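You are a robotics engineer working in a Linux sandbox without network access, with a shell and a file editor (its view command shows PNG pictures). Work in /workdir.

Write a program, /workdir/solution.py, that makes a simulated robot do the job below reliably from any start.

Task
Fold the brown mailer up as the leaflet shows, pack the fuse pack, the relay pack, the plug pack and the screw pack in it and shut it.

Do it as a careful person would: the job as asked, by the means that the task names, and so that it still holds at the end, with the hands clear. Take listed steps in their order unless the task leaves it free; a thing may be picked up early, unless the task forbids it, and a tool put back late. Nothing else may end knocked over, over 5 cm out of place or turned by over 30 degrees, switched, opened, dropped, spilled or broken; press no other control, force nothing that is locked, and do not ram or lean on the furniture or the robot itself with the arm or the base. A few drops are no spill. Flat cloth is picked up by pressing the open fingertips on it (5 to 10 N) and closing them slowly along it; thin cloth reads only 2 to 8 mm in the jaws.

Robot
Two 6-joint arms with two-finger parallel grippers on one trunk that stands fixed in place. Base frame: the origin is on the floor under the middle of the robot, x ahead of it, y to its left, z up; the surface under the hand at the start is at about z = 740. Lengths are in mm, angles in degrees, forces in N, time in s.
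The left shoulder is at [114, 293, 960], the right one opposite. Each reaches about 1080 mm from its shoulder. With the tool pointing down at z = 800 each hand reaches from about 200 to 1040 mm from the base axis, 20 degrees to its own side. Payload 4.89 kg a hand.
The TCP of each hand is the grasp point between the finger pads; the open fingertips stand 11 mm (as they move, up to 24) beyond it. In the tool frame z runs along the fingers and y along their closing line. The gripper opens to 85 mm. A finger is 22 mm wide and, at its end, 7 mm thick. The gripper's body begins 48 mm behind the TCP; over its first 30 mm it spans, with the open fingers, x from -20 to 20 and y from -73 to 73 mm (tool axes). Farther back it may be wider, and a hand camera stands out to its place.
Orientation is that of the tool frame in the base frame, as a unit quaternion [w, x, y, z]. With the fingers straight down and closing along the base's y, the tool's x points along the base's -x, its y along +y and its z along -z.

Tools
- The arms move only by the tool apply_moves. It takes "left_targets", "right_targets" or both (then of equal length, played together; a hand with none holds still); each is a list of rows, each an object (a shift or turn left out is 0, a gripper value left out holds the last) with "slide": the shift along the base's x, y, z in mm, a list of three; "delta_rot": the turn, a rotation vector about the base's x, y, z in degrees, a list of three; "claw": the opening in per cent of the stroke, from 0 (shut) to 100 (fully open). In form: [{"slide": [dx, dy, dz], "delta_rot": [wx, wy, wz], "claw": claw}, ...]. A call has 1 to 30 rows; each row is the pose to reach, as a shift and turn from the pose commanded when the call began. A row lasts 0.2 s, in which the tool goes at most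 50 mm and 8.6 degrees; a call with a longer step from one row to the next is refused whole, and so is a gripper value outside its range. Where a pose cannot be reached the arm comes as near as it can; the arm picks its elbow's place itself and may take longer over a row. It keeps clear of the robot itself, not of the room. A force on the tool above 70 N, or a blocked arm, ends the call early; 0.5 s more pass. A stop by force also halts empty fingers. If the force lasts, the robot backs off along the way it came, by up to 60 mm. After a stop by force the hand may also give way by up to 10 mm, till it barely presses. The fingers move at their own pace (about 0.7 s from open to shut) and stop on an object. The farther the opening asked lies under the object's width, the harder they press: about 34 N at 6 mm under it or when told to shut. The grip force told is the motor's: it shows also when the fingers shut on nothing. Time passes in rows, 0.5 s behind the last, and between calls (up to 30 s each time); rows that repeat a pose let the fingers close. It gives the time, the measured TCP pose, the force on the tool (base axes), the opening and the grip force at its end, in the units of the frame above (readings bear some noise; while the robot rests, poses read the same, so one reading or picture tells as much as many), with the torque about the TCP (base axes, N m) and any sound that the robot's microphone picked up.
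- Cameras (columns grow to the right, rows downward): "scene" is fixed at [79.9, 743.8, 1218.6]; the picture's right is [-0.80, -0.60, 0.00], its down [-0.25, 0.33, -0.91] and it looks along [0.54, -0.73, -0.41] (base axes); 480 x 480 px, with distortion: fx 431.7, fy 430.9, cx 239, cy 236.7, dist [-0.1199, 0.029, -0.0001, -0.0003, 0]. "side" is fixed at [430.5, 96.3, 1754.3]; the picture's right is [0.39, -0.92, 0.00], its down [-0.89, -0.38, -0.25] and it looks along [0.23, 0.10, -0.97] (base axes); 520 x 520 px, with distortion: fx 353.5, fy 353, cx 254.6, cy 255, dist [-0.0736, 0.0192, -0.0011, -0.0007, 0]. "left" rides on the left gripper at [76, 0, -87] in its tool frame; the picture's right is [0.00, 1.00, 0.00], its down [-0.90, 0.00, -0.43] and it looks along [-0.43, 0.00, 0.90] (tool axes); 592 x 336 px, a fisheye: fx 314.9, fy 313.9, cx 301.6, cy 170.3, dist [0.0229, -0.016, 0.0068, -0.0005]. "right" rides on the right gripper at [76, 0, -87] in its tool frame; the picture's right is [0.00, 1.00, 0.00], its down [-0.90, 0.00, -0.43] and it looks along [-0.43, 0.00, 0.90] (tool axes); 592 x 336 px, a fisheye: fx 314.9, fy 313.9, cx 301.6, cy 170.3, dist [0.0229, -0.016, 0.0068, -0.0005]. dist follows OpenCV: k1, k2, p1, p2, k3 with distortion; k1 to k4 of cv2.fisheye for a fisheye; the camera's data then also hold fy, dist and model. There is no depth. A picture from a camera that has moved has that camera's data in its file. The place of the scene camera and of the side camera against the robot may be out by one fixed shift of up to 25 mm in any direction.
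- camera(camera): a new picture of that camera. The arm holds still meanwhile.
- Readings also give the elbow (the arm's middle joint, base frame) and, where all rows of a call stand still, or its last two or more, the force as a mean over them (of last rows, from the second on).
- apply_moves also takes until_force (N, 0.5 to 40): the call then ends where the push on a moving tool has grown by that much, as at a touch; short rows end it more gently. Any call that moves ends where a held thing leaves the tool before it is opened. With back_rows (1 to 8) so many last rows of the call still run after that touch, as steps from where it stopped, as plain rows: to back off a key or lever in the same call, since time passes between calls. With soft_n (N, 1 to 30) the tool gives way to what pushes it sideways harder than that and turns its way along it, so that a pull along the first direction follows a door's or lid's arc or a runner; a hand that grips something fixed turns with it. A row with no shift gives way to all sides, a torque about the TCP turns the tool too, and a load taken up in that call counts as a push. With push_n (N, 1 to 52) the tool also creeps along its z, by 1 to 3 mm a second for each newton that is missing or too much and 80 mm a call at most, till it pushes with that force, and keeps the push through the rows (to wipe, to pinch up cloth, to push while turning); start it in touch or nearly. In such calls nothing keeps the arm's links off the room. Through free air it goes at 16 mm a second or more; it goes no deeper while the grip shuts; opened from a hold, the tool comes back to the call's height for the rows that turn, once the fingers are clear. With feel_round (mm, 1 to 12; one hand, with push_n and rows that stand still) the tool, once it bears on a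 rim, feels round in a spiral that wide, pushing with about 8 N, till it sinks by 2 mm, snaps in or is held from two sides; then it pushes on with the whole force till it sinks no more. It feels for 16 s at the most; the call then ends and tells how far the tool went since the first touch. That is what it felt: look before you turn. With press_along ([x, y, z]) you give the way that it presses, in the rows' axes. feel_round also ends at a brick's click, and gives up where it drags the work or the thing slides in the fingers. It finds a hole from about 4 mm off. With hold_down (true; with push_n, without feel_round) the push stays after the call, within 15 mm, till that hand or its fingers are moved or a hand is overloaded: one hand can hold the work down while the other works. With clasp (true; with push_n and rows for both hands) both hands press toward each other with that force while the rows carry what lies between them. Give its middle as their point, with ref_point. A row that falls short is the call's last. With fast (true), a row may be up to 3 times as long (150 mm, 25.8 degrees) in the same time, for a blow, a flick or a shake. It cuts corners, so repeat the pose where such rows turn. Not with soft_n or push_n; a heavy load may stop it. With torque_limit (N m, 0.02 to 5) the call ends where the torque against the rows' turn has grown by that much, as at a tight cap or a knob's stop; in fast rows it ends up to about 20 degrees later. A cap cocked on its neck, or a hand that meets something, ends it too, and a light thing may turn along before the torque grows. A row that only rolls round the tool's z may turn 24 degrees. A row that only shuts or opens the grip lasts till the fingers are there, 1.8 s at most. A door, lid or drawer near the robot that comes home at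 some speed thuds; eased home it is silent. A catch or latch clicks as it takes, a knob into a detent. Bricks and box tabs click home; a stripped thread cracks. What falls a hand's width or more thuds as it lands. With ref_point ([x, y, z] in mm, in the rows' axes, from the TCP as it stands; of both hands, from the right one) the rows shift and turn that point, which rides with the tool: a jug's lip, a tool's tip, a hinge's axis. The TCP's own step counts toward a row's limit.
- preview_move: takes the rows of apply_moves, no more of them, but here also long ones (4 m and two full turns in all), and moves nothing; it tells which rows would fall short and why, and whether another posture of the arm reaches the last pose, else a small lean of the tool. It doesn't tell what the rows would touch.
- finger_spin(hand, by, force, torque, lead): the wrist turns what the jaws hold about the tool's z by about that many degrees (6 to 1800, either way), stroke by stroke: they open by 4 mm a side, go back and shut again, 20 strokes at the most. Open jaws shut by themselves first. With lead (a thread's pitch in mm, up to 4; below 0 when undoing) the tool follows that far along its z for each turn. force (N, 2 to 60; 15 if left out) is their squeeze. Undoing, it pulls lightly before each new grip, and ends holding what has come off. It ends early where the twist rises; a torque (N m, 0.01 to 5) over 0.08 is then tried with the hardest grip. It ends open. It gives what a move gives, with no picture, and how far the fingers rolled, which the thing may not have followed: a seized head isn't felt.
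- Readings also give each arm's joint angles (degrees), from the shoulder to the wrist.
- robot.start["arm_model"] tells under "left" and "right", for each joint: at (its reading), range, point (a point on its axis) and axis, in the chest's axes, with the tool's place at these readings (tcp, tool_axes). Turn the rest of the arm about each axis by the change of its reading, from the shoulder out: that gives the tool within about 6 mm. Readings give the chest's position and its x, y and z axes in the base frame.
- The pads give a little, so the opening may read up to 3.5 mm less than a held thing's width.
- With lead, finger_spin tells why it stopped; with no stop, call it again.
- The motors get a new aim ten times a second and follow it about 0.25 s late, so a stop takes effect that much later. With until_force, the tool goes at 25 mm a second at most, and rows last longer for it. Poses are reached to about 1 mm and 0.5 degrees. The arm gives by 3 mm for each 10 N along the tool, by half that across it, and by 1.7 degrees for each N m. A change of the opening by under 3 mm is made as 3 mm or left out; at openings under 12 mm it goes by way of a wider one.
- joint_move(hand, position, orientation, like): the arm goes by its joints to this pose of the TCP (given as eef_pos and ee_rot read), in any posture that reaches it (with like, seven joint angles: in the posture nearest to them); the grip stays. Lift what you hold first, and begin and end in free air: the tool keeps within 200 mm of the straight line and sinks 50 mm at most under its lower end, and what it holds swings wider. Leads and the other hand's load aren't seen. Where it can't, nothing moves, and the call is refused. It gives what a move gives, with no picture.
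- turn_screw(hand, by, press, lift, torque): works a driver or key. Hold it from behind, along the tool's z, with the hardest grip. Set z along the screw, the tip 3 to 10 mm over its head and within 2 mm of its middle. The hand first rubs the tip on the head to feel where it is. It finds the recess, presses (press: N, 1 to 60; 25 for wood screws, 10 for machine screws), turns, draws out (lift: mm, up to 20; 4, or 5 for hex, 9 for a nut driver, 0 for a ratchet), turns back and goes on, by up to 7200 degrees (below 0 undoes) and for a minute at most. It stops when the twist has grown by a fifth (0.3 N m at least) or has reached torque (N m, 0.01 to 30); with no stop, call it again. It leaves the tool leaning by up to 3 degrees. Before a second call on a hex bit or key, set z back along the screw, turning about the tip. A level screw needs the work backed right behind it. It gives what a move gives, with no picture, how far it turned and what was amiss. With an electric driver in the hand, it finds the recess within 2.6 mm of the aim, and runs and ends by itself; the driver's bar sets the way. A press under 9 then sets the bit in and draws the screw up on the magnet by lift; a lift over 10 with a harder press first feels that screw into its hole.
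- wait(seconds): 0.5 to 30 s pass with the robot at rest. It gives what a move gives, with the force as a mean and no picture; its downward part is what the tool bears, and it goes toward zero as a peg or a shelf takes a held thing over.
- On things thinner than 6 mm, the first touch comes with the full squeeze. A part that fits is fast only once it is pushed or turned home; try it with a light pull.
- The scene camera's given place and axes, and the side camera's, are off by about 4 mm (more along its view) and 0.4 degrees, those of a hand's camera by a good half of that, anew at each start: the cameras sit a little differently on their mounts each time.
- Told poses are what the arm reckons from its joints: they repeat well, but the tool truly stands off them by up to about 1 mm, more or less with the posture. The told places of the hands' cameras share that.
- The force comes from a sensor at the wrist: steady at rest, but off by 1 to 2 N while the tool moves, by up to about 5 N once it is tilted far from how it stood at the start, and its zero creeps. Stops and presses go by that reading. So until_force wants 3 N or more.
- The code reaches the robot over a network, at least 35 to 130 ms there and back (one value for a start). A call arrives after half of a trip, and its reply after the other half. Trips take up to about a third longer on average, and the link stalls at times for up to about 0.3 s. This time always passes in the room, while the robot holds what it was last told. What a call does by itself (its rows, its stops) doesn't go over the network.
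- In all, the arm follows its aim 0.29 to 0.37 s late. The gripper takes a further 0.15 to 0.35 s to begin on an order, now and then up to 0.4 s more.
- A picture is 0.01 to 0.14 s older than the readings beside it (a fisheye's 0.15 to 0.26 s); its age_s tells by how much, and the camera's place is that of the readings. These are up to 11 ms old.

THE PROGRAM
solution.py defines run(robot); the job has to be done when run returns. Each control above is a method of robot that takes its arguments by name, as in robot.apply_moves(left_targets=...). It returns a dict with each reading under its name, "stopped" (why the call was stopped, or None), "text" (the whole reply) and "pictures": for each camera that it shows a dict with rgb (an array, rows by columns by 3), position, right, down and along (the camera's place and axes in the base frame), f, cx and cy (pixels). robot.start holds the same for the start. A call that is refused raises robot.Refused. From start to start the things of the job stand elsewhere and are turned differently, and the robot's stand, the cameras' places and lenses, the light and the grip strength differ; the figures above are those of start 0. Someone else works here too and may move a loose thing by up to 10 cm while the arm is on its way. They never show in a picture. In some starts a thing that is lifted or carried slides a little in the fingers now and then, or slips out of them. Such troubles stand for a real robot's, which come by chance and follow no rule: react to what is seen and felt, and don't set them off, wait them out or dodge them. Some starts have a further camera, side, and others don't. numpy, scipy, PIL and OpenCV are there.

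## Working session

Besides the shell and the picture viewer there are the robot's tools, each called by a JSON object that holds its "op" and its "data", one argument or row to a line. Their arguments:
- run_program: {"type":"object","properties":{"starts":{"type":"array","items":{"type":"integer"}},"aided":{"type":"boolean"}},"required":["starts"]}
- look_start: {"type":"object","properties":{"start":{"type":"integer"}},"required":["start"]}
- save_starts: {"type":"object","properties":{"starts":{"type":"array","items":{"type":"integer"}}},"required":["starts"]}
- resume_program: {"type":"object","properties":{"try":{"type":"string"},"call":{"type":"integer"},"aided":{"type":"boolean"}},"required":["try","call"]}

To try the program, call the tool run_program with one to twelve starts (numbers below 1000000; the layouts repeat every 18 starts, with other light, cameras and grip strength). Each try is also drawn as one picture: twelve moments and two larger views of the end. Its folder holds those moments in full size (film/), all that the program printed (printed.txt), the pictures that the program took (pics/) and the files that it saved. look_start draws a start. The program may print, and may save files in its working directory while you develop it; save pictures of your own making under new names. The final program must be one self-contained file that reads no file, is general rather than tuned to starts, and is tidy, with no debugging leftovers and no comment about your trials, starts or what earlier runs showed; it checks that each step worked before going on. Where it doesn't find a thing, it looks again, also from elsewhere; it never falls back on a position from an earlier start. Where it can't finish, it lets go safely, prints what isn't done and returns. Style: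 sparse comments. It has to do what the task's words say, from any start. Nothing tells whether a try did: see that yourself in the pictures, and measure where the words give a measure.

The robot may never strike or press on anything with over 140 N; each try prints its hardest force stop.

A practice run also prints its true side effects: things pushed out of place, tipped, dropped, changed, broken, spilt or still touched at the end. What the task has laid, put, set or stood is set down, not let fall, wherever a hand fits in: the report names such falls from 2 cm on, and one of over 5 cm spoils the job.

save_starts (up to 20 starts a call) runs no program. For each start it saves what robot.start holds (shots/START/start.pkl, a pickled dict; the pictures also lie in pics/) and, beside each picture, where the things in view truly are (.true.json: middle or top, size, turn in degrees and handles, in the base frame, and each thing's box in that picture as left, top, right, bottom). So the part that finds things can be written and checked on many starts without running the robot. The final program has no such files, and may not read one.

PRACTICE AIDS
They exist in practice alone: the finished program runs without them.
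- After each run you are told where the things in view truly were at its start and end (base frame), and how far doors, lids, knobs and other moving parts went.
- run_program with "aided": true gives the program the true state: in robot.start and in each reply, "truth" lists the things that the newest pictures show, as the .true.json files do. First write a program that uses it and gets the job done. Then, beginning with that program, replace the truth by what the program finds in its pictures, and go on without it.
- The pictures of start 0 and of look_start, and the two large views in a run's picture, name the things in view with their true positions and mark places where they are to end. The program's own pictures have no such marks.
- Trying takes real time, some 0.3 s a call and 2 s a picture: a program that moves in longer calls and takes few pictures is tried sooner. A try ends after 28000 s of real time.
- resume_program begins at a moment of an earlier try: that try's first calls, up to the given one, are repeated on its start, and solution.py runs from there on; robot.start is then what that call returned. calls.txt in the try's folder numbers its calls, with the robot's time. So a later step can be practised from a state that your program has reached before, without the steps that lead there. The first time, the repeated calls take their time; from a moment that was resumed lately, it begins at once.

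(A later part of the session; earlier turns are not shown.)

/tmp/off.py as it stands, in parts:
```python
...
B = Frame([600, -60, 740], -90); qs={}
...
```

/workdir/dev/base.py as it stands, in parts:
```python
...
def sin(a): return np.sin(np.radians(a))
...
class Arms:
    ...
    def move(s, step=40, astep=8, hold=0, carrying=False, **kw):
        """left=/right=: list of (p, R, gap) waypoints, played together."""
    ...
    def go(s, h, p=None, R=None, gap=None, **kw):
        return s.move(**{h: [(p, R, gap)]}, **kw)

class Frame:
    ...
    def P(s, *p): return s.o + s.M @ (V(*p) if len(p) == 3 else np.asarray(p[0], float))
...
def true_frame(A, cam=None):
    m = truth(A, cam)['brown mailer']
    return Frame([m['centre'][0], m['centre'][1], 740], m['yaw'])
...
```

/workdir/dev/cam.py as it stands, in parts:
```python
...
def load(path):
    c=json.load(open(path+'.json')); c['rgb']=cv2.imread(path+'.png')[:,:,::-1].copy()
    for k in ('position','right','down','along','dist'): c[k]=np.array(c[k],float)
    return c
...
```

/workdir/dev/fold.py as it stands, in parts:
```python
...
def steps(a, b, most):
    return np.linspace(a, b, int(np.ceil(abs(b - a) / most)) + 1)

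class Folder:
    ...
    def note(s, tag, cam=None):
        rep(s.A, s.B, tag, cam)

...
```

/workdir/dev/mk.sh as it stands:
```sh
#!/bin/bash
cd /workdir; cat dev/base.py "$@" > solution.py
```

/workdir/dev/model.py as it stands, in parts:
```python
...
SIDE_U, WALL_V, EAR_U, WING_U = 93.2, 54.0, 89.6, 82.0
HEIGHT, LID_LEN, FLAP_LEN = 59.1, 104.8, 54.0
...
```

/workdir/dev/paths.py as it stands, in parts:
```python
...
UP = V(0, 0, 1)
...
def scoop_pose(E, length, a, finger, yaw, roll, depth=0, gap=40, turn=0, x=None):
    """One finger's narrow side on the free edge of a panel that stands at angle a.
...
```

```bash
cd /workdir; ls runs; dev/L | sed 's/| l [^|]*|/|/' | cut -c1-230; ls runs/018*; ls runs/018*/pics | tail -30; cat dev/geo.py dev/chk.py dev/o2.py dev/cam.py dev/mont.py
```

```text
002_start0
003_start3
004_start3
005_start3
006_start3
007_start3
008_start3
009_start3
010_start3
011_start3
012_start3
013_start3
014_start3
015_start3
016_start3
017_start3
018_start3
/workdir/runs/018_start3
[6 128s] table -0.4 B=75 F=79 LBE=-12 LFE=-34 RFE=77 | r [237.1   0.6  -0.4] F[ 0.4 -0.1  0.1] g46 stopped in row 3 (right hand): touch; 
[7 130s] edge 2.2 6.9 B=75 F=79 LBE=-12 LFE=-33 RFE=77 | box [-0.1  1.   1. ] 0 t0 | r [231.4   1.8   0.1] F[ 7.4 -0.5  1.6] g46
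[8 132s] scooped B=75 F=79 LBE=-12 LFE=-33 RFE=77 RIW=3 ROW=2 RWT=3 | box [-0.1  1.   1. ] 1 t0 | r [230.4   1.6   6.3] F[ 5.9 -2.  -0.1] g46
[10 134s] side 30 B=75 F=79 LBE=-12 LFE=-33 RFE=77 RIW=11 ROW=18 RWT=12 | box [-0.1  1.   1. ] 1 t0 | r [214.1   1.2  55.4] F[ 1.8 -1.3 -0.5] g46
[12 136s] side 60 B=75 F=79 LBE=-12 LFE=-33 RFE=77 RIW=10 RLW=1 ROW=49 RWT=11 | box [-0.1  1.   1. ] 1 t0 | r [169.9   1.4 100.9] F[ 1.1 -0.5 -0.2] g46
[14 139s] side 98 B=74 F=79 LFE=-33 RBE=90 RFE=90 RIW=7 RLW=1 ROW=90 RWT=8 | box [-0.1  1.   1. ] 1 t0 | r [ 93.1  -1.  116.1] F[1.2 0.4 0.1] g46
[16 141s] eased B=74 F=79 LBE=-12 LFE=-33 RFE=77 RIW=1 ROW=43 RWT=1 | box [-0.1  1.   1. ] 1 t0 | r [226.7   1.5  72.7] F[-0.1 -0.6 -0.4] g46
[18 146s] entry B=74 F=79 LBE=-12 LFE=-33 RBE=78 RFE=77 RIW=1 ROW=43 RWT=1 | r [196.8   8.6  29.2] F[0.5 0.1 0.4] g50
[20 148s] up B=74 F=79 LFE=-33 RBE=101 RFE=107 RIW=13 RLW=1 ROW=93 RWT=19 | r [93.2  8.5 86.5] F[1.6 1.1 1. ] g50
[22 150s] bend 70 B=74 F=79 LFE=-33 RBE=101 RFE=107 RIW=13 RLW=1 ROW=93 RWT=46 | r [79.   8.7 73. ] F[1.8 0.6 1.5] g50
[24 151s] bend 90 B=75 F=79 LFE=-33 RBE=105 RFE=106 RIW=18 RLW=1 ROW=93 RWT=62 | r [71.5  8.5 59.4] F[ 1.6 -1.1  2.5] g50
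[26 154s] bend 110 B=75 F=79 LFE=-33 RBE=105 RFE=106 RIW=44 RLW=1 ROW=93 RWT=62 | r [72.3  8.7 47.7] F[0.8 0.3 3.9] g48
[28 155s] bend 130 B=74 F=79 LFE=-33 RBE=99 RFE=100 RIW=74 RLW=1 ROW=92 RWT=55 | r [75.7  8.6 36.6] F[-0.4 -0.6  2.9] g41
STOP 29 stopped in row 3 (right hand): the held thing left the tool; the commanded pose is now the measured one
[31 158s] bend 150 B=74 F=79 LFE=-33 RBE=90 RFE=89 RIW=99 RLW=1 ROW=89 RWT=48 | r [79.   8.8 28.7] F[1.1 0.1 5.3] g31
[33 160s] bend 165 B=75 F=79 LFE=-33 RBE=89 RFE=89 RIW=111 RLW=1 ROW=89 RWT=45 | r [82.3  8.7 25.3] F[-4.3  0.1 10. ] g24
[35 162s] bend 180 B=75 F=79 LFE=-33 RBE=90 RFE=90 RIW=120 RLW=1 ROW=90 RWT=50 | r [86.4  8.7 21.8] F[-9.8  0.2  7.9] g16
[37 164s] squeeze B=76 F=80 LFE=-33 RBE=90 RFE=90 RIW=123 RLW=1 ROW=90 RWT=54 | r [88.6  8.7 20.7] F[-5.4 -0.2  4.8] g11
[39 166s] open B=78 F=80 LFE=-33 RBE=90 RFE=90 RIW=119 RLW=1 ROW=90 RWT=42 | r [86.4  8.7 23.9] F[-5.   0.2  4.6] g25
calls.txt
film
film.png
log.txt
pics
printed.txt
solution.py
102_side.json
102_side.png
104_side.json
104_side.png
106_side.json
106_side.png
109_side.json
109_side.png
111_side.json
111_side.png
113_side.json
113_side.png
116_side.json
116_side.png
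118_side.json
118_side.png
120_side.json
120_side.png
122_side.json
122_side.png
126_side.json
126_side.png
128_side.json
128_side.png
130_side.json
130_side.png
132_side.json
132_side.png
135_side.json
135_side.png
import pickle
from scipy.spatial import cKDTree
def _box(x, y, z, d=3):
    ax = [np.linspace(a, b, max(2, int(abs(b - a) / d) + 1)) for a, b in (x, y, z)]
    G = np.stack(np.meshgrid(*ax, indexing='ij'), -1)
    m = np.zeros(G.shape[:3], bool); m[[0, -1]] = 1; m[:, [0, -1]] = 1; m[:, :, [0, -1]] = 1
    return G[m]
def _bar(a, b, r, hx):
    a, b = np.array(a), np.array(b); out = []
    for t in np.linspace(0, 1, int(np.linalg.norm(b - a) / 4) + 2):
        c = a + (b - a) * t
        for k in range(8):
            for x in (-hx, 0, hx): out.append([x, c[0] + r * np.cos(k * np.pi / 4), c[1] + r * np.sin(k * np.pi / 4)])
    return np.array(out)
def _cyl(r, z0, z1):
    return np.array([[r * np.cos(a), r * np.sin(a), z] for z in np.arange(z0, z1, 6) for a in np.linspace(0, 6.28, 36)])
_G = {}
def gripper(gap):
    gap = round(gap)
    if gap in _G: return _G[gap]
    t = tip_len(gap); h = gap / 2; P = {}
    k = np.interp(gap, [0, 40, 85], [56, 61, 62]), np.interp(gap, [0, 40, 85], [-61, -72, -86])
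    for s, n in ((1, '+'), (-1, '-')):
        m = V(1, s, 1)
        P['pad' + n] = _box((-11, 11), (h, h + 6.5), (t - 37.5, t), 2) * m
        P['back' + n] = _box((-10, 10), (h + 6.5, h + 12), (t - 38, t - 6), 2.5) * m
        P['link' + n] = np.vstack([_bar((h + 8, t - 43), (h + 25, t - 49), 6, 14.5), _bar((h + 25, t - 49), k, 6, 12), _bar(k, (31, -84), 6, 12), _bar((h + 7.5, t - 45), (13, -78), 6, 19.5)]) * m
    P['body'] = np.vstack([_box((-19, 19), (-22, 22), (-75, -48)), _box((-19, 19), (-42, 42), (-100, -72), 5), _cyl(38, -200, -99), _cyl(45, -290, -200)])
    P['cam'] = np.vstack([_box((70, 99), (-14, 14), (-111, -82), 4), _box((38, 75), (-5, 5), (-120, -100), 5)])
    _G[gap] = P
    return P
def cloud(B, pose):
    p, R, g = pose
    return {k: (v @ R.T + p - B.o) @ B.M for k, v in gripper(g).items()}
def _pd(P, name, T):
    R, t = T; q = (P - t) @ R; poly = np.array(DIE[name][3], float)
    a, b = poly, np.roll(poly, -1, 0); d = b - a
    w = q[:, None, :2] - a; s = np.clip((w * d).sum(-1) / (d * d).sum(-1), 0, 1)
    e = np.linalg.norm(w - s[..., None] * d, axis=-1).min(1)
    cr = ((a[:, 1] > q[:, None, 1]) != (b[:, 1] > q[:, None, 1])) & (q[:, None, 0] < a[:, 0] + (q[:, None, 1] - a[:, 1]) * d[:, 0] / (d[:, 1] + 1e-12))
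    e[cr.sum(1) % 2 == 1] = 0
    return np.hypot(e, np.maximum(abs(q[:, 2] - MID) - MID, 0))
def clear(B, pose, ang, lim=10, skip=()):
    T = placements(ang); out = {}
    for k, P in cloud(B, pose).items():
        if P[:, 2].min() < lim and not k.startswith(('pad', 'back')): out[k + ':table'] = P[:, 2].min()
        for n in DIE:
            if n in skip: continue
            poly = np.c_[np.array(DIE[n][3], float), np.full(len(DIE[n][3]), MID)] @ T[n][0].T + T[n][1]
            m = np.all((P > poly.min(0) - lim - 2) & (P < poly.max(0) + lim + 2), 1)
            if m.any():
                d = _pd(P[m], n, T[n]).min()
                if d < lim: out[k + ':' + n] = d
    return out
def fmt(d): return ' '.join(f'{k}={v:.0f}' for k, v in sorted(d.items(), key=lambda x: x[1]))
def gg(B, a, b):
    A_, B_ = cloud(B, a), cloud(B, b); best = (1e9, '')
    for k, P in A_.items():
        t = cKDTree(P)
        for l, Q in B_.items(): best = min(best, (round(t.query(Q)[0].min()), k + ':' + l))
    return best
AM = pickle.load(open('/workdir/shots/0/start.pkl', 'rb'))['arm_model']
def fk(h, q):
    m = AM[h]; R, t = np.eye(3), V(0, 0, 960); pts = []; axes = []
    for i in range(7):
        c, a = np.array(m['point'][i]), np.array(m['axis'][i]); pts.append(R @ c + t); axes.append(R @ a)
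        Ri = vr(a * (q[i] - m['at'][i])); t = R @ (c - Ri @ c) + t; R = R @ Ri
    return R @ np.array(m['tcp']) + t, R @ np.array(m['tool_axes']).T, np.array(pts), np.array(axes)
def ik(h, p, R, q=None):
    q = np.array(AM[h]['at'] if q is None else q, float)
    for _ in range(200):
        p1, R1, pts, ax = fk(h, q); e = np.r_[p - p1, np.radians(rv(R @ R1.T)) * 300]
        if np.abs(e).max() < .05: break
        J = np.vstack([np.cross(ax, p1 - pts).T, ax.T * 300]); e *= min(1, 40 / np.abs(e).max())
        q += np.degrees(np.linalg.solve(J.T @ J + 25 * np.eye(7), J.T @ e))
    return q, np.abs(e).max()
def arm(h, q):
    p, R, pts, ax = fk(h, q); out = []
    def seg(a, b, r): out.extend(np.r_[a + (b - a) * t, r] for t in np.linspace(0, 1, 10))
    w1 = pts[4] + ax[4] * ((pts[5] - pts[4]) @ ax[4]); e = unit(w1 - pts[4]); wc = p - R[:, 2] * 242
    seg(pts[4] - e * 30, w1, 45); seg(w1 - unit(wc - w1) * 20, wc, 43); seg(wc - R[:, 2] * 20, wc + R[:, 2] * 60, 43)
    el = pts[3] + ax[4] * ((pts[4] - pts[3]) @ ax[4]); seg(pts[4], el, 45); seg(el, pts[3], 62)
    return np.array(out)
def arms(a, b, qs):
    out = []
    for h, pose in zip(HANDS, (a, b)):
        qs[h], e = ik(h, pose[0], pose[1], qs.get(h)); out.append(arm(h, qs[h]))
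    d = np.linalg.norm(out[0][:, None, :3] - out[1][None, :, :3], axis=-1) - out[0][:, None, 3] - out[1][None, :, 3]
    return f"aa={d.min():.0f} low={[int((o[:, 2] - o[:, 3]).min() - 740) for o in out]} qL={qs['left'][4:].round()} qR={qs['right'][4:].round()}"
def chk(tag, B, w, hold, ang, qs, s=1, lim=8):
    L, R = (hold, w) if s > 0 else (w, hold)
    c = {k: v for k, v in clear(B, w, ang, lim).items() if not k.startswith(('pad', 'back')) or v < 2}
    ch = {k: v for k, v in clear(B, hold, ang, lim).items() if not (k.startswith(('pad', 'back')) and k.endswith('floor'))}
    print(tag, fmt(c), '| H', fmt(ch), gg(B, hold, w)[0], arms(L, R, qs))
B = Frame([600, -60, 740], -90); qs={}
H = press_pose(B, -180, 0, lean(-20, 0, -90), 60)
for a in (100, 110, 120, 130, 140, 150, 160):
    e = -max(0, (a - 138) * 3.2)
    chk(f'back{a}', B, back_wall_pose(B, a), H, dict(back=max(a, 66), bearL=e, bearR=e), qs,lim=12)
import numpy as np, cv2, json
def load(path):
    c=json.load(open(path+'.json')); c['rgb']=cv2.imread(path+'.png')[:,:,::-1].copy()
    for k in ('position','right','down','along','dist'): c[k]=np.array(c[k],float)
    return c
def project(c,P):
    d=np.asarray(P,float)-c['position']
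    x,y,z=d@c['right'],d@c['down'],d@c['along']
    k=c['dist']
    if c['model']=='fisheye':
        r=np.hypot(x,y)+1e-9; t=np.arctan2(r,z); t2=t*t
        s=t*(1+t2*(k[0]+t2*(k[1]+t2*(k[2]+t2*k[3]))))/r
        u,v=x*s,y*s; ok=t<1.3
    else:
        zz=np.maximum(z,1e-3); a,b=x/zz,y/zz; r2=a*a+b*b
        s=1+r2*(k[0]+r2*(k[1]+r2*k[4]))
        u=a*s+2*k[2]*a*b+k[3]*(r2+2*a*a); v=b*s+k[2]*(r2+2*b*b)+2*k[3]*a*b; ok=(z>1)&(r2<1.5)
    return np.stack([np.where(ok,u*c['f']+c['cx'],-1e4),np.where(ok,v*c['fy']+c['cy'],-1e4)],-1)
def ortho(c,o,ex,ey,xr,yr,res):
    X,Y=np.meshgrid(np.arange(xr[0],xr[1],res),np.arange(yr[1],yr[0],-res))
    P=np.array(o)+X[...,None]*np.array(ex)+Y[...,None]*np.array(ey)
    uv=project(c,P).astype(np.float32)
    return cv2.remap(c['rgb'],uv[...,0],uv[...,1],cv2.INTER_CUBIC)
import sys
from PIL import Image, ImageDraw
# mont.py out cols scale files...
out,cols,sc=sys.argv[1],int(sys.argv[2]),float(sys.argv[3]); fs=sys.argv[4:]
ims=[Image.open(f).convert('RGB') for f in fs]
ims=[i.resize((int(i.width*sc),int(i.height*sc)),Image.LANCZOS) for i in ims]
w=max(i.width for i in ims); h=max(i.height for i in ims)
W=Image.new('RGB',(w*cols,h*((len(ims)+cols-1)//cols)))
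for k,(i,f) in enumerate(zip(ims,fs)):
    ImageDraw.Draw(i).text((3,3),f.split('/')[-1][:-4],fill=(255,0,0),font_size=16); W.paste(i,((k%cols)*w,(k//cols)*h))
W.save(out)
```

View /workdir/start0/pics/000_scene.png

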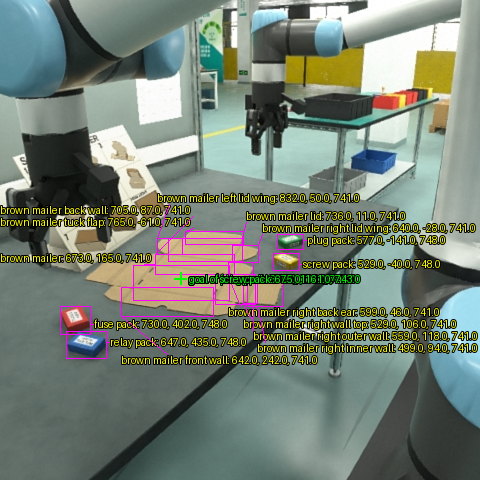

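```bash
cd /workdir; cat runs/018*/calls.txt | tail -45 | cut -c1-100; python3 -c "
from PIL import Image
import glob
fs=sorted(glob.glob('runs/018_start3/pics/*side.png'))[-8:]
print(fs)
W=Image.new('RGB',(1600,800))
for i,f in enumerate(fs):
    im=Image.open(f); print(im.size)
    W.paste(im.crop((180,180,380,380)).resize((400,400),Image.LANCZOS),((i%4)*400,(i//4)*400))
W.save('dev/a.png')
"; cat shots/3/pics/000_side.true.json | head -c 3500
```

```text
64 111.9 s apply_moves
65 112.0 s camera
66 115.0 s apply_moves
67 115.1 s camera
68 117.8 s apply_moves
69 118.0 s camera
70 118.1 s camera
71 119.9 s apply_moves
72 121.5 s apply_moves
73 125.2 s apply_moves
74 126.4 s apply_moves
75 128.1 s apply_moves
76 129.7 s apply_moves
77 132.2 s apply_moves
78 134.0 s apply_moves
79 134.1 s camera
80 136.1 s apply_moves
81 136.2 s camera
82 138.6 s apply_moves
83 138.8 s camera
84 140.7 s apply_moves
85 140.8 s camera
86 145.8 s apply_moves
87 145.9 s camera
88 148.1 s apply_moves
89 148.2 s camera
90 149.5 s apply_moves
91 149.6 s camera
92 151.3 s apply_moves
93 151.4 s camera
94 153.5 s apply_moves
95 153.6 s camera
96 155.0 s apply_moves
97 155.1 s camera
98 157.0 s apply_moves
99 158.0 s apply_moves
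100 158.1 s camera
101 160.1 s apply_moves
102 160.2 s camera
103 161.6 s apply_moves
104 161.7 s camera
105 163.5 s apply_moves
106 163.7 s camera
107 166.2 s apply_moves
108 166.4 s camera
['runs/018_start3/pics/118_side.png', 'runs/018_start3/pics/120_side.png', 'runs/018_start3/pics/122_side.png', 'runs/018_start3/pics/126_side.png', 'runs/018_start3/pics/128_side.png', 'runs/018_start3/pics/130_side.png', 'runs/018_start3/pics/132_side.png', 'runs/018_start3/pics/135_side.png']
(520, 520)
(520, 520)
(520, 520)
(520, 520)
(520, 520)
(520, 520)
(520, 520)
(520, 520)
{"time_s": 0.0, "things": [{"name": "brown mailer", "centre": [625.0, -15.0, 741.0], "size": [186.0, 108.0, 3.0], "yaw": -94.0, "tilt": 0, "foot_top_z": [740.0, 743.0], "box": [260, 258, 341, 319]}, {"name": "fuse pack", "centre": [843.0, 255.0, 748.0], "size": [60.0, 40.0, 17.0], "yaw": -179.0, "tilt": 0, "foot_top_z": [740.0, 757.0], "box": [214, 175, 233, 200]}, {"name": "brown mailer inside", "top": [629.0, -15.0, 743.0], "size": [142.0, 81.0], "yaw": -94.0}, {"name": "relay pack", "centre": [616.0, 426.0, 748.0], "size": [56.0, 36.0, 17.0], "yaw": -138.0, "tilt": 0, "foot_top_z": [740.0, 757.0], "box": [127, 236, 149, 261]}, {"name": "plug pack", "centre": [555.0, -277.0, 748.0], "size": [58.0, 38.0, 17.0], "yaw": 125.0, "tilt": 0, "foot_top_z": [740.0, 757.0], "box": [381, 328, 409, 350]}, {"name": "screw pack", "centre": [650.0, -330.0, 748.0], "size": [52.0, 34.0, 17.0], "yaw": -116.0, "tilt": 0, "foot_top_z": [740.0, 757.0], "box": [409, 296, 434, 320]}, {"name": "brown mailer right inner wall", "centre": [613.0, -203.0, 741.0], "handles": [[612.0, -224.0, 741.0]], "moves": "turns", "axis": [-1.0, 0.06, 0.0], "pivot": [615.0, -174.0, 741.0], "now": 0.0, "shut_open": [90.0, 0.0], "box": [354, 288,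 385, 331]}, {"name": "brown mailer right wall top", "centre": [615.0, -170.0, 741.0], "moves": "turns", "axis": [-1.0, 0.06, 0.0], "pivot": [615.0, -167.0, 741.0], "now": 0.0, "shut_open": [90.0, 0.0], "box": [351, 287, 364, 325]}, {"name": "brown mailer right back ear", "centre": [700.0, -133.0, 741.0], "handles": [[695.0, -151.0, 741.0]], "moves": "turns", "axis": [-1.0, 0.06, 0.0], "pivot": [703.0, -110.0, 741.0], "now": 0.0, "shut_open": [90.0, 0.0], "box": [340, 259, 362, 284]}, {"name": "brown mailer right outer wall", "centre": [617.0, -138.0, 741.0], "moves": "turns", "axis": [-1.0, 0.06, 0.0], "pivot": [619.0, -108.0, 741.0], "now": -0.0, "shut_open": [90.0, 0.0], "box": [329, 280, 363, 326]}, {"name": "brown mailer left inner wall", "centre": [637.0, 173.0, 741.0], "handles": [[638.0, 194.0, 741.0]], "moves": "turns", "axis": [1.0, -0.06, 0.0], "pivot": [635.0, 144.0, 741.0], "now": 0.0, "shut_open": [90.0, 0.0], "box": [216, 246, 249, 287]}, {"name": "brown mailer right lid wing", "centre": [784.0, -129.0, 741.0], "handles": [[794.0, -150.0, 741.0]], "moves": "turns", "axis": [-1.0, 0.06, 0.0], "pivot": [783.0, -107.0, 741.0], "now": 0.0, "shut_open": [90.0, 0.0], "box": [343, 224, 369, 258]}, {"name": "brown mailer left wall top", "centre": [635.0, 141.0, 741.0], "moves": "turns", "axis": [1.0, -0.06, 0.0], "pivot": [635.0, 137.0, 741.0], "now": 0.0, "shut_open": [90.0, 0.0], "box": [236, 252, 251, 287]}, {"name": "brown mailer right front ear", "centre": [536.0, -123.0, 741.0], "handles": [[539.0, -142.0, 741.0]], "moves": "turns", "axis": [-1.0, 0.06, 0.0], "pivot": [535.0, -99.0, 741.0], "now": -0.0, "shut_open": [90.0, 0.0], "box": [321, 319, 346, 342]}, {"name": "brown mailer left outer wall", "centre": [633.0, 108.0, 741.0], "moves": "turns", "axis": [1.0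, -0.06, 0.0], "pivot": [631.0, 78.0, 741.0], "now": -0.0, "shut_open": [90.0, 0.0], "box": [238, 251, 273, 296]}, {"name": "brown mailer left front ear", "centre": [550.0, 104.0, 741.0], "handles": [[555.0, 122.0, 741.0]], "moves": "turns", "axis": [1.0, -0.06, 0.0], "pivot": [547.0, 80.0, 741.0], "now": -0.0, "shut_open": [90.0, 0.0], "box": [238, 292, 261, 317]}]}
```

View /workdir/runs/018_start3/film.png

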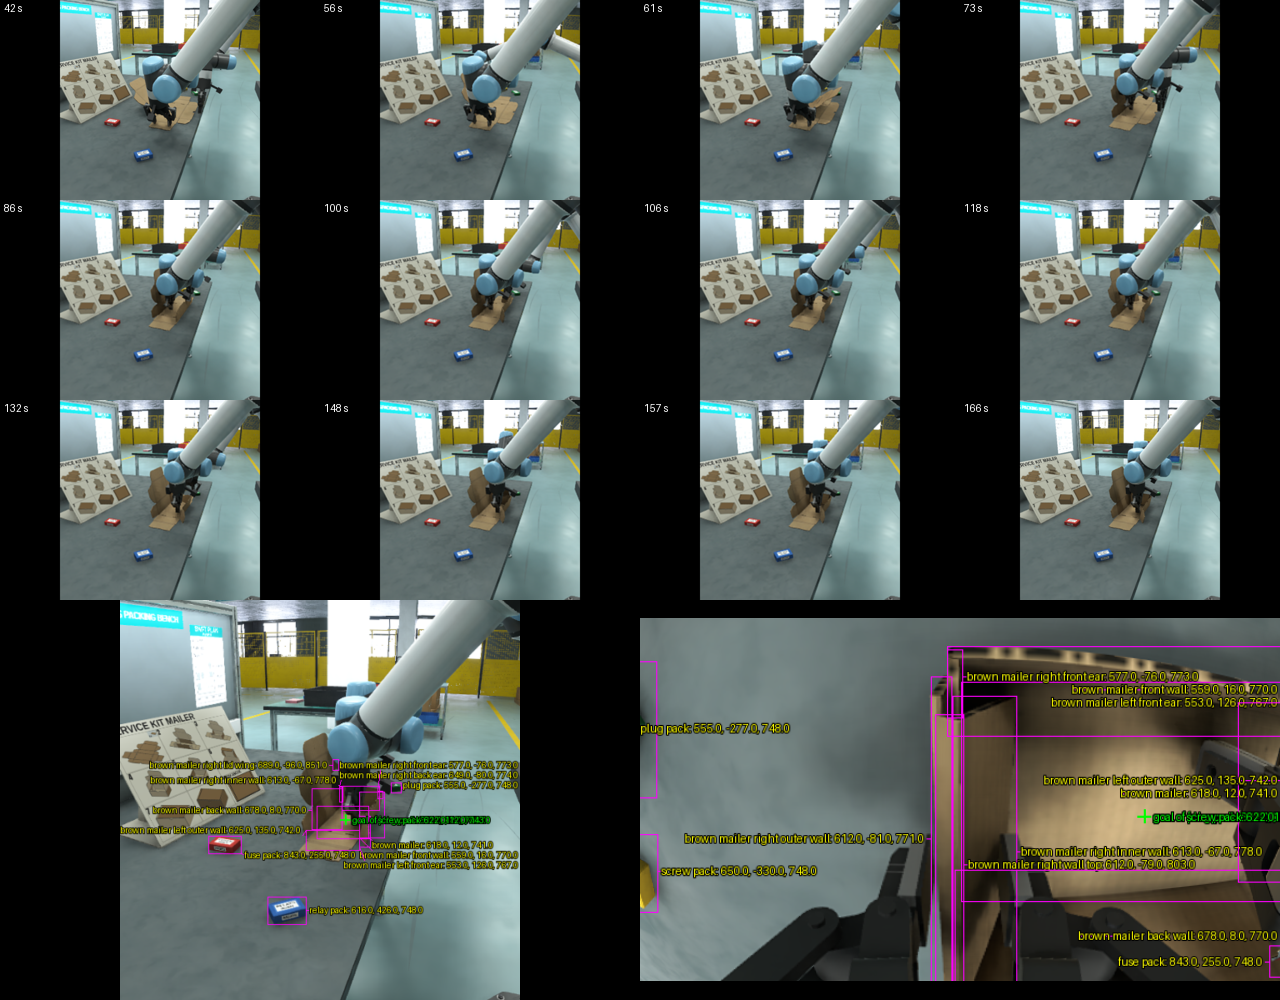

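```bash
cd /workdir; cat > dev/e4.py <<'E'
def run(robot):
    J = Folder(robot); A = J.A; J.B = B = true_frame(A, 'side')
    J.note('start')
    for k in range(4):
        A.go('right', A.p['right'] - UP * 2.5, hold=2)
        J.note('down', 'side')
    A.go('right', gap=0, hold=4)
    J.note('shut', 'side')
    A.go('right', gap=30, hold=4)
    J.note('open', 'side')
    A.go('right', A.p['right'] + UP * 60)
    J.note('up', 'side')
    robot.camera(camera='right')
E
dev/mk.sh dev/model.py dev/paths.py dev/fold.py dev/e4.py
```

```text
(no output)
```

{"op": "resume_program", "data": {
  "try": "018_start3",
  "call": 106,
  "aided": true
}}

```text
start 3: the program ran to its end; ended at 182 s after 16 calls; force stops 0; side effects: sk box is still touched; sk box right inner is still touched; picture: runs/019_start3/film.png
truly, at the start (base frame, mm): brown mailer middle [625.0, -15.0, 741.0], turned -94.0 degrees; fuse pack middle [843.0, 255.0, 748.0], turned -179.0 degrees; brown mailer inside top [629.0, -15.0, 743.0], turned -94.0 degrees; relay pack middle [616.0, 426.0, 748.0], turned -138.0 degrees; plug pack middle [555.0, -277.0, 748.0], turned 125.0 degrees; screw pack middle [650.0, -330.0, 748.0], turned -116.0 degrees; brown mailer right inner wall middle [613.0, -203.0, 741.0], turned to 0.0 degrees (shut 90.0, open 0.0); brown mailer right wall top middle [615.0, -170.0, 741.0], turned to 0.0 degrees (shut 90.0, open 0.0); brown mailer right back ear middle [700.0, -133.0, 741.0], turned to 0.0 degrees (shut 90.0, open 0.0); brown mailer right outer wall middle [617.0, -138.0, 741.0], turned to -0.0 degrees (shut 90.0, open 0.0); brown mailer left inner wall middle [637.0, 173.0, 741.0], turned to 0.0 degrees (shut 90.0, open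 0.0); brown mailer right lid wing middle [784.0, -129.0, 741.0], turned to 0.0 degrees (shut 90.0, open 0.0); brown mailer left wall top middle [635.0, 141.0, 741.0], turned to 0.0 degrees (shut 90.0, open 0.0); brown mailer right front ear middle [536.0, -123.0, 741.0], turned to -0.0 degrees (shut 90.0, open 0.0); brown mailer left outer wall middle [633.0, 108.0, 741.0], turned to -0.0 degrees (shut 90.0, open 0.0); brown mailer left front ear middle [550.0, 104.0, 741.0], turned to -0.0 degrees (shut 90.0, open 0.0)
truly, at the end (base frame, mm): brown mailer middle [618.0, 12.0, 741.0], turned -93.0 degrees; fuse pack middle [843.0, 255.0, 748.0], turned -179.0 degrees; brown mailer inside top [622.0, 12.0, 743.0], turned -93.0 degrees; relay pack middle [616.0, 426.0, 748.0], turned -138.0 degrees; plug pack middle [555.0, -277.0, 748.0], turned 125.0 degrees; screw pack middle [650.0, -330.0, 748.0], turned -116.0 degrees; brown mailer right inner wall middle [613.0, -78.0, 805.0], turned to 75.5 degrees (shut 90.0, open 0.0); brown mailer right wall top middle [611.0, -107.0, 798.0], turned to 34.0 degrees (shut 90.0, open 0.0); brown mailer front wall middle [560.0, 16.0, 770.0], turned to 80.7 degrees (shut 90.0, open 0.0); brown mailer right back ear middle [648.0, -83.0, 773.0], turned to 82.9 degrees (shut 90.0, open 0.0); brown mailer right outer wall middle [612.0, -94.0, 768.0], turned to 63.4 degrees (shut 90.0, open 0.0); brown mailer right lid wing middle [683.0, -96.0, 852.0], turned to 1.1 degrees (shut 90.0, open 0.0); brown mailer right front ear middle [577.0, -79.0, 773.0], turned to 82.9 degrees (shut 90.0, open 0.0); brown mailer back wall middle [677.0, 8.0, 771.0], turned to 80.7 degrees (shut 90.0, open 0.0); brown mailer left front ear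 middle [554.0, 126.0, 767.0], turned to -33.3 degrees (shut 90.0, open 0.0); brown mailer left outer wall middle [626.0, 135.0, 742.0], turned to 0.1 degrees (shut 90.0, open 0.0)
truly, parts that move: brown mailer right inner wall turns from 90 (shut) to 0 (open) degrees: 0 at the start, 0 to 123 on the way, 75.5 at the end; brown mailer right wall top turns from 90 (shut) to 0 (open) degrees: 0 at the start, 0 to 62.5 on the way, 34 at the end; brown mailer right back ear turns from 90 (shut) to 0 (open) degrees: 0 at the start, 0 to 105.1 on the way, 82.9 at the end; brown mailer right outer wall turns from 90 (shut) to 0 (open) degrees: -0 at the start, -0 to 93.2 on the way, 63.4 at the end; brown mailer left inner wall turns from 90 (shut) to 0 (open) degrees: 0 at the start, 0 to 0 on the way, 0 at the end; brown mailer right lid wing turns from 90 (shut) to 0 (open) degrees: 0 at the start, 0 to 1.2 on the way, 1.1 at the end; brown mailer left wall top turns from 90 (shut) to 0 (open) degrees: 0 at the start, -0.4 to 0 on the way, -0.4 at the end; brown mailer right front ear turns from 90 (shut) to 0 (open) degrees: -0 at the start, -0 to 106.7 on the way, 82.9 at the end
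```

```bash
cd /workdir; dev/L | sed 's/| l [^|]*|/|/' | cut -c1-230
```

```text
/workdir/runs/019_start3
[1 164s] start B=76 F=80 LFE=-33 RBE=90 RFE=90 RIW=123 RLW=1 ROW=90 RWT=54 | r [88.4  8.6 20.9] F[-5.7 -0.2  5.1] g11 taken
[3 165s] down B=77 F=80 LFE=-33 RBE=90 RFE=90 RIW=123 RLW=1 ROW=90 RWT=54 | r [88.6  8.6 20.8] F[-2.3 -0.7 12.3] g11
[5 167s] down B=78 F=80 LFE=-33 RBE=90 RFE=90 RIW=122 RLW=1 ROW=90 RWT=56 | r [88.8  8.7 20.6] F[-1.2 -2.1 16.7] g10
[7 168s] down B=79 F=80 LFE=-33 RBE=90 RFE=90 RIW=122 RLW=1 ROW=90 RWT=57 | r [89.2  8.6 19.9] F[ 0.8 -5.3 20.6] g10
[9 170s] down B=79 F=80 LFE=-33 RBE=90 RFE=90 RIW=121 RLW=1 ROW=90 RWT=58 | r [89.6  9.2 17.1] F[-1.4 -2.  19.7] g9
[11 176s] shut B=81 F=81 LFE=-33 RBE=90 RFE=90 RIW=119 RLW=1 ROW=90 RWT=61 | r [89.6  9.3 16.6] F[-1.4 -0.9 18.6] g9
[13 180s] open B=81 F=81 LFE=-33 RBE=89 RFE=89 RIW=113 RLW=1 ROW=90 RWT=52 | r [89.4  8.7 17.9] F[-1.6 -0.9  0.5] g30
[15 182s] up B=81 F=81 LFE=-33 RBE=83 RFE=83 RIW=76 RLW=1 ROW=63 RWT=34 | r [89.6  8.1 68.1] F[ 0.4 -0.4  0.3] g30
```

```bash
cd /workdir; ls runs/019_start3/pics | tail; ls runs/019_start3/film; cp $(ls runs/019_start3/pics/*right.png | tail -1) dev/a.png; python3 -c "
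from PIL import Image
im=Image.open('/workdir/dev/a.png'); im.resize((1184,672),Image.LANCZOS).save('/workdir/dev/a.png')"; ls runs/018_start3/film; python3 -c "
import json
for t in json.load(open('/workdir/shots/3/pics/000_right.true.json'))['things']: print(t)
" | cut -c1-250
```

```text
144_side.json
144_side.png
147_side.json
147_side.png
149_side.json
149_side.png
151_side.json
151_side.png
152_right.json
152_right.png
00_118s.png
01_125s.png
02_125s.png
03_132s.png
04_141s.png
05_148s.png
06_148s.png
07_157s.png
08_165s.png
09_176s.png
10_176s.png
11_182s.png
00_42s.png
01_56s.png
02_61s.png
03_73s.png
04_86s.png
05_100s.png
06_106s.png
07_118s.png
08_132s.png
09_148s.png
10_157s.png
11_166s.png
{'name': 'brown mailer', 'centre': [625.0, -15.0, 741.0], 'size': [186.0, 108.0, 3.0], 'yaw': -94.0, 'tilt': 0, 'foot_top_z': [740.0, 743.0], 'box': [429, 12, 564, 117]}
{'name': 'fuse pack', 'centre': [843.0, 255.0, 748.0], 'size': [60.0, 40.0, 17.0], 'yaw': -179.0, 'tilt': 0, 'foot_top_z': [740.0, 757.0], 'box': [569, 184, 595, 216]}
{'name': 'brown mailer inside', 'top': [629.0, -15.0, 743.0], 'size': [142.0, 81.0], 'yaw': -94.0}
{'name': 'relay pack', 'centre': [616.0, 426.0, 748.0], 'size': [56.0, 36.0, 17.0], 'yaw': -138.0, 'tilt': 0, 'foot_top_z': [740.0, 757.0], 'box': [643, 78, 662, 116]}
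{'name': 'plug pack', 'centre': [555.0, -277.0, 748.0], 'size': [58.0, 38.0, 17.0], 'yaw': 125.0, 'tilt': 0, 'foot_top_z': [740.0, 757.0], 'box': [283, -31, 346, 23]}
{'name': 'screw pack', 'centre': [650.0, -330.0, 748.0], 'size': [52.0, 34.0, 17.0], 'yaw': -116.0, 'tilt': 0, 'foot_top_z': [740.0, 757.0], 'box': [243, 52, 295, 98]}
{'name': 'brown mailer right inner wall', 'centre': [613.0, -203.0, 741.0], 'handles': [[612.0, -224.0, 741.0]], 'moves': 'turns', 'axis': [-1.0, 0.06, 0.0], 'pivot': [615.0, -174.0, 741.0], 'now': 0.0, 'shut_open': [90.0, 0.0], 'box': [344, 4, 409, 
{'name': 'brown mailer right wall top', 'centre': [615.0, -170.0, 741.0], 'moves': 'turns', 'axis': [-1.0, 0.06, 0.0], 'pivot': [615.0, -167.0, 741.0], 'now': 0.0, 'shut_open': [90.0, 0.0], 'box': [387, 7, 414, 90]}
{'name': 'brown mailer right back ear', 'centre': [700.0, -133.0, 741.0], 'handles': [[695.0, -151.0, 741.0]], 'moves': 'turns', 'axis': [-1.0, 0.06, 0.0], 'pivot': [703.0, -110.0, 741.0], 'now': 0.0, 'shut_open': [90.0, 0.0], 'box': [399, 94, 442, 1
{'name': 'brown mailer right outer wall', 'centre': [617.0, -138.0, 741.0], 'moves': 'turns', 'axis': [-1.0, 0.06, 0.0], 'pivot': [619.0, -108.0, 741.0], 'now': -0.0, 'shut_open': [90.0, 0.0], 'box': [389, 4, 459, 99]}
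{'name': 'brown mailer left inner wall', 'centre': [637.0, 173.0, 741.0], 'handles': [[638.0, 194.0, 741.0]], 'moves': 'turns', 'axis': [1.0, -0.06, 0.0], 'pivot': [635.0, 144.0, 741.0], 'now': 0.0, 'shut_open': [90.0, 0.0], 'box': [558, 51, 606, 124
{'name': 'brown mailer right lid wing', 'centre': [784.0, -129.0, 741.0], 'handles': [[794.0, -150.0, 741.0]], 'moves': 'turns', 'axis': [-1.0, 0.06, 0.0], 'pivot': [783.0, -107.0, 741.0], 'now': 0.0, 'shut_open': [90.0, 0.0], 'box': [393, 139, 436, 
{'name': 'brown mailer left wall top', 'centre': [635.0, 141.0, 741.0], 'moves': 'turns', 'axis': [1.0, -0.06, 0.0], 'pivot': [635.0, 137.0, 741.0], 'now': 0.0, 'shut_open': [90.0, 0.0], 'box': [556, 51, 588, 120]}
{'name': 'brown mailer right front ear', 'centre': [536.0, -123.0, 741.0], 'handles': [[539.0, -142.0, 741.0]], 'moves': 'turns', 'axis': [-1.0, 0.06, 0.0], 'pivot': [535.0, -99.0, 741.0], 'now': -0.0, 'shut_open': [90.0, 0.0], 'box': [410, -34, 465,
{'name': 'brown mailer left outer wall', 'centre': [633.0, 108.0, 741.0], 'moves': 'turns', 'axis': [1.0, -0.06, 0.0], 'pivot': [631.0, 78.0, 741.0], 'now': -0.0, 'shut_open': [90.0, 0.0], 'box': [530, 39, 587, 123]}
{'name': 'brown mailer left front ear', 'centre': [550.0, 104.0, 741.0], 'handles': [[555.0, 122.0, 741.0]], 'moves': 'turns', 'axis': [1.0, -0.06, 0.0], 'pivot': [547.0, 80.0, 741.0], 'now': -0.0, 'shut_open': [90.0, 0.0], 'box': [544, 5, 582, 53]}
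```

View /workdir/dev/a.png

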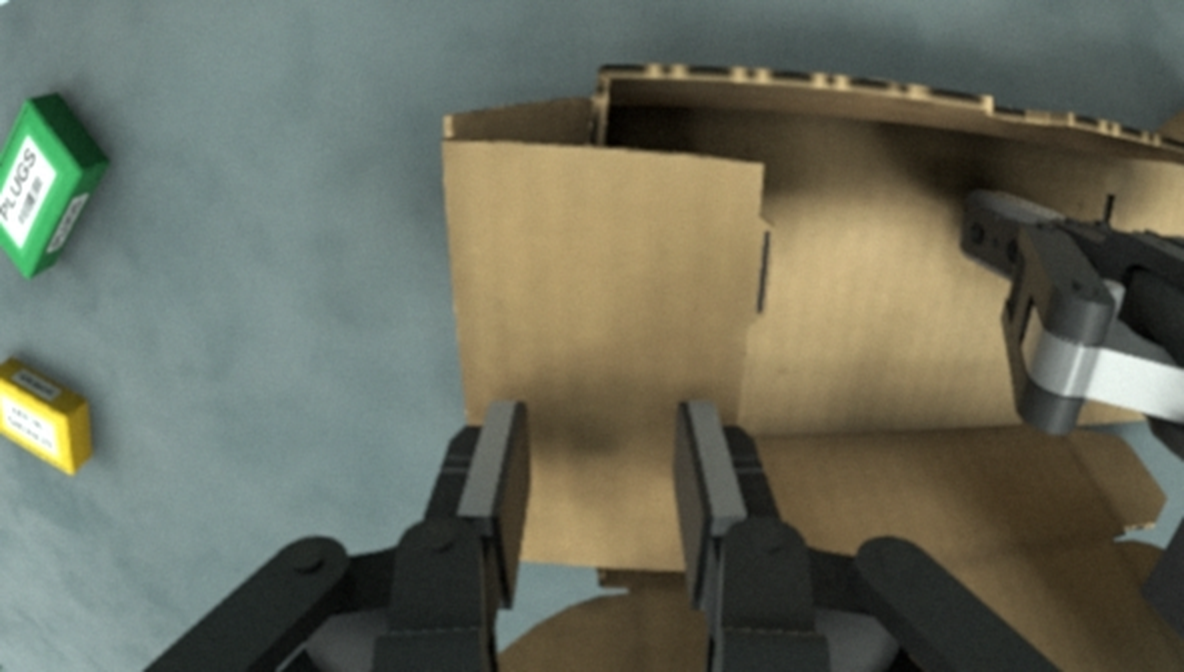

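```bash
cd /workdir; cat runs/017_start3/log.txt | sed 's/| l [^|]*|/|/' | cut -c1-170; grep -n "" runs/017_start3/calls.txt | sed -n '26,72p' | awk '{printf "%s %s %s; ", $1,$2,substr($4,1,3)}'; tail -12 runs/017_start3/solution.py
```

```text
[3 47s] behind  | r [  7.1 256.4 134.1] F[-0.6  0.1 -0.3] g0
[5 50s] lid over F=1 lid=8 tuck=1 | r [ 15.1 -81.6 136. ] F[-0.1  0.9  0.2] g0
[7 56s] entry B=62 lid=1 | r [62.2 85.1 32. ] F[1.5 0.4 2.1] g0
[9 61s] aim 168 got 150 B=145 LBE=-16 RBE=-16 | box [-0.9 -5.   1. ] -1 t0 | r [30.2 22.5 26.6] F[ 4.8 13.3 26.8] g0
[11 62s] aim 174 got 158 B=150 LBE=-29 RBE=-29 | box [ -0.8 -10.    1. ] -3 t0 | r [29.6 14.9 23.3] F[ 1.4 12.1 32. ] g0
[13 67s] back done LBE=-12 RBE=-12 tuck=1 | box [ -0.8 -10.    2. ] -3 t0 | r [141.6 127.   95.4] F[1.1 0.2 1.3] g0
[16 75s] held B=81 F=1 LBE=-12 RBE=-12 | r [  -1.7 -132.1   25.7] F[-0.3 -0.1  0.4] g40
[18 77s] table -0.4 B=81 F=1 LBE=-12 RBE=-12 | r [  -1.9 -133.    -0.4] F[ 0.3 -0.8  0.2] g40 stopped in row 3 (right hand): touch; 
[19 79s] edge 2.2 4.0 B=81 F=1 LBE=-12 RBE=-12 | r [  -1.  -125.4   -0.4] F[ 0.2 -4.8  0.3] g40
[20 81s] scooped B=81 F=7 LBE=-12 RBE=-12 | box [-0.1  1.   1. ] 0 t0 | r [   0.7 -123.6    2.9] F[ 0.4 -6.5  0.5] g40
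[23 89s] aim 168 got 163 B=81 F=159 LBE=-12 LFE=-71 RBE=-12 RFE=-71 | box [-0.1  2.   1. ] 0 t0 | r [ 20.5 -16.8  20.3] F[-0.1 -5.5 13. ] g0
[25 92s] front done B=81 F=81 LBE=-12 LFE=-34 RBE=-12 RFE=-34 | box [-0.1  2.   1. ] 0 t0 | r [ 15.2 -82.3  52.7] F[-0.1  0.2  0. ] g4
[28 96s] entry B=81 F=81 LBE=-12 LFE=-34 RBE=-12 RFE=-34 | r [ 89.6 -92.5  11.1] F[-0.9  0.  -0.2] g0
[30 100s] ear 90 B=81 F=81 LBE=-12 RBE=-12 RFE=88 | r [ 95.7 -24.2  11. ] F[ 0.8 -0.1  0.1] g0
[32 103s] aim 156 got 152 B=81 F=79 LBE=-12 RBE=-12 RFE=148 | r [ 69.7 -28.7  10.7] F[0.9 0.9 0.7] g0
[34 106s] ear done B=81 F=79 LBE=-12 LFE=-34 RFE=77 | r [175.5 -31.1  74.3] F[0.2 0.3 0.2] g0
[36 108s] entry B=81 F=79 LBE=-12 RBE=-12 RFE=77 | r [89.2 94.  11.1] F[0.6 0.  1. ] g0
[38 112s] ear 90 B=82 F=79 LBE=-12 RBE=88 RFE=77 RLW=1 | r [95.8 26.3 11.2] F[1.1 0.6 0.2] g0
[40 115s] aim 156 got 158 B=75 F=79 LBE=-12 RBE=150 RFE=77 RLW=1 | r [69.  31.9 11.2] F[ 0.6 -0.8  0.3] g0
[42 118s] ear done B=75 F=79 LBE=-12 RBE=78 RLW=1 | r [175.1  32.6  74. ] F[-0.3 -0.  -0.1] g0
26:26 41.6 app; 27:27 41.7 cam; 28:28 41.8 cam; 29:29 46.6 app; 30:30 46.7 cam; 31:31 50.3 app; 32:32 50.4 cam; 33:33 55.6 app; 34:34 55.7 cam; 35:35 60.7 app; 36:36 60.8 cam; 37:37 62.2 app; 38:38 62.3 cam; 39:39 67.4 app; 40:40 67.5 cam; 41:41 73.1 app; 42:42 74.7 app; 43:43 74.8 cam; 44:44 76.0 app; 45:45 77.3 app; 46:46 78.9 app; 47:47 81.4 app; 48:48 85.9 app; 49:49 89.1 app; 50:50 89.2 cam; 51:51 92.2 app; 52:52 92.3 cam; 53:53 93.6 app; 54:54 96.0 app; 55:55 96.1 cam; 56:56 99.7 app; 57:57 99.8 cam; 58:58 102.8 app; 59:59 102.9 cam; 60:60 105.7 app; 61:61 105.8 cam; 62:62 108.2 app; 63:63 108.3 cam; 64:64 111.9 app; 65:65 112.0 cam; 66:66 115.0 app; 67:67 115.1 cam; 68:68 117.8 app; 69:69 118.0 cam;             s.note('ear 90', 'side')
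            aim, got = s.overbend(h, pose, 90, 156, 152, (V(side * EAR_U, w * WALL_V, 0), V(side, 0, 0), V(0, -w, 0)))
            A.move(**{h: [pose(a) for a in steps(aim, 65, 15)[1:]] + [back_off(pose(65), 90)]})
            s.note('ear done', 'side')
def run(robot):
    J = Folder(robot); A = J.A; J.B = B = true_frame(A, 'side')
    J.set_back_wall()
    J.B = true_frame(A)
    J.set_front_wall()
    J.B = B = true_frame(A)
    A.move(right=[at(B, (40, -120, 110), lean(30))])
    J.set_ears(1)
```

```bash
cd /workdir; cat > dev/e4.py <<'E'
def run(robot):
    J = Folder(robot); A = J.A; J.B = B = true_frame(A, 'side')
    E = Frame(B.P(0, -WALL_V, 0), B.yaw)
    depth = 52 * sin(8)
    def pose(a, d=0):
        return scoop_pose(E, HEIGHT, a, 1, 0, 26, depth + 3 + d, 0, x=26)
    def release(aim, tag):
        A.move(right=[pose(t) for t in steps(aim, 110, 12)[1:]] + [pose(t) for t in steps(110, 75, 3)[1:]], hold=2)
        J.note(tag, 'side')
    J.note('start')
    A.last = robot.wait(seconds=15)
    J.note('waited', 'side')
    release(168, 'after wait')
    A.move(right=[pose(t) for t in steps(75, 100, 5)[1:]], hold=2)
    J.note('at 100', 'side')
    A.move(right=[pose(t) for t in steps(100, 75, 2)[1:]], hold=2)
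    J.note('after 100', 'side')
    A.move(right=[pose(t) for t in steps(75, 176, 8)[1:]], hold=2)
    J.note('at 176', 'side')
    release(176, 'after 176')
    A.move(right=[pose(t) for t in steps(75, 176, 8)[1:]], hold=2)
    A.go('right', A.p['right'] - UP * 6, hold=2)
    J.note('at 176+6', 'side')
    release(176, 'after 176+6')
E
dev/mk.sh dev/model.py dev/paths.py dev/fold.py dev/e4.py
```

```text
(no output)
```

{"op": "resume_program", "data": {
  "try": "017_start3",
  "call": 50,
  "aided": true
}}

```text
start 3: the program ran to its end; ended at 135 s after 18 calls; force stops 0; side effects: sk box is still touched; picture: runs/020_start3/film.png
truly, at the start (base frame, mm): brown mailer middle [625.0, -15.0, 741.0], turned -94.0 degrees; fuse pack middle [843.0, 255.0, 748.0], turned -179.0 degrees; brown mailer inside top [629.0, -15.0, 743.0], turned -94.0 degrees; relay pack middle [616.0, 426.0, 748.0], turned -138.0 degrees; plug pack middle [555.0, -277.0, 748.0], turned 125.0 degrees; screw pack middle [650.0, -330.0, 748.0], turned -116.0 degrees; brown mailer right inner wall middle [613.0, -203.0, 741.0], turned to 0.0 degrees (shut 90.0, open 0.0); brown mailer right wall top middle [615.0, -170.0, 741.0], turned to 0.0 degrees (shut 90.0, open 0.0); brown mailer right back ear middle [700.0, -133.0, 741.0], turned to 0.0 degrees (shut 90.0, open 0.0); brown mailer right outer wall middle [617.0, -138.0, 741.0], turned to -0.0 degrees (shut 90.0, open 0.0); brown mailer left inner wall middle [637.0, 173.0, 741.0], turned to 0.0 degrees (shut 90.0, open 0.0); brown mailer right lid wing middle [784.0, -129.0, 741.0], turned to 0.0 degrees (shut 90.0, open 0.0); brown mailer left wall top middle [635.0, 141.0, 741.0], turned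 to 0.0 degrees (shut 90.0, open 0.0); brown mailer right front ear middle [536.0, -123.0, 741.0], turned to -0.0 degrees (shut 90.0, open 0.0); brown mailer left outer wall middle [633.0, 108.0, 741.0], turned to -0.0 degrees (shut 90.0, open 0.0); brown mailer left front ear middle [550.0, 104.0, 741.0], turned to -0.0 degrees (shut 90.0, open 0.0)
truly, at the end (base frame, mm): brown mailer middle [618.0, 12.0, 741.0], turned -94.0 degrees; fuse pack middle [843.0, 255.0, 748.0], turned -179.0 degrees; brown mailer inside top [622.0, 11.0, 743.0], turned -94.0 degrees; relay pack middle [616.0, 426.0, 748.0], turned -138.0 degrees; plug pack middle [555.0, -277.0, 748.0], turned 125.0 degrees; screw pack middle [650.0, -330.0, 748.0], turned -116.0 degrees; brown mailer back wall middle [677.0, 8.0, 771.0], turned to 80.8 degrees (shut 90.0, open 0.0); brown mailer front wall middle [568.0, 15.0, 770.0], turned to 96.9 degrees (shut 90.0, open 0.0); brown mailer right front ear middle [545.0, -91.0, 771.0], turned to -43.9 degrees (shut 90.0, open 0.0); brown mailer lid middle [690.0, 7.0, 852.0], turned to 0.5 degrees (shut 90.0, open 0.0); brown mailer left back ear middle [689.0, 121.0, 768.0], turned to -12.1 degrees (shut 90.0, open 0.0); brown mailer left outer wall middle [626.0, 134.0, 742.0], turned to 0.1 degrees (shut 90.0, open 0.0); brown mailer left front ear middle [558.0, 122.0, 771.0], turned to -44.8 degrees (shut 90.0, open 0.0); brown mailer right back ear middle [675.0, -105.0, 768.0], turned to -12.1 degrees (shut 90.0, open 0.0); brown mailer left lid wing middle [696.0, 111.0, 852.0], turned to 0.2 degrees (shut 90.0, open 0.0); brown mailer right outer wall middle [611.0, -111.0, 742.0], turned to 0.1 degrees (shut 90.0, open 0.0)
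truly, parts that move: brown mailer right inner wall turns from 90 (shut) to 0 (open) degrees: 0 at the start, 0 to 0 on the way, 0 at the end; brown mailer right wall top turns from 90 (shut) to 0 (open) degrees: 0 at the start, 0 to 0 on the way, 0 at the end; brown mailer right back ear turns from 90 (shut) to 0 (open) degrees: 0 at the start, -29 to 0 on the way, -12.1 at the end; brown mailer right outer wall turns from 90 (shut) to 0 (open) degrees: -0 at the start, -0 to 0.5 on the way, 0.1 at the end; brown mailer left inner wall turns from 90 (shut) to 0 (open) degrees: 0 at the start, 0 to 0.6 on the way, 0.6 at the end; brown mailer right lid wing turns from 90 (shut) to 0 (open) degrees: 0 at the start, 0 to 0.2 on the way, 0.2 at the end; brown mailer left wall top turns from 90 (shut) to 0 (open) degrees: 0 at the start, -0.5 to 0 on the way, -0.5 at the end; brown mailer right front ear turns from 90 (shut) to 0 (open) degrees: -0 at the start, -77.7 to 0.3 on the way, -43.9 at the end
```

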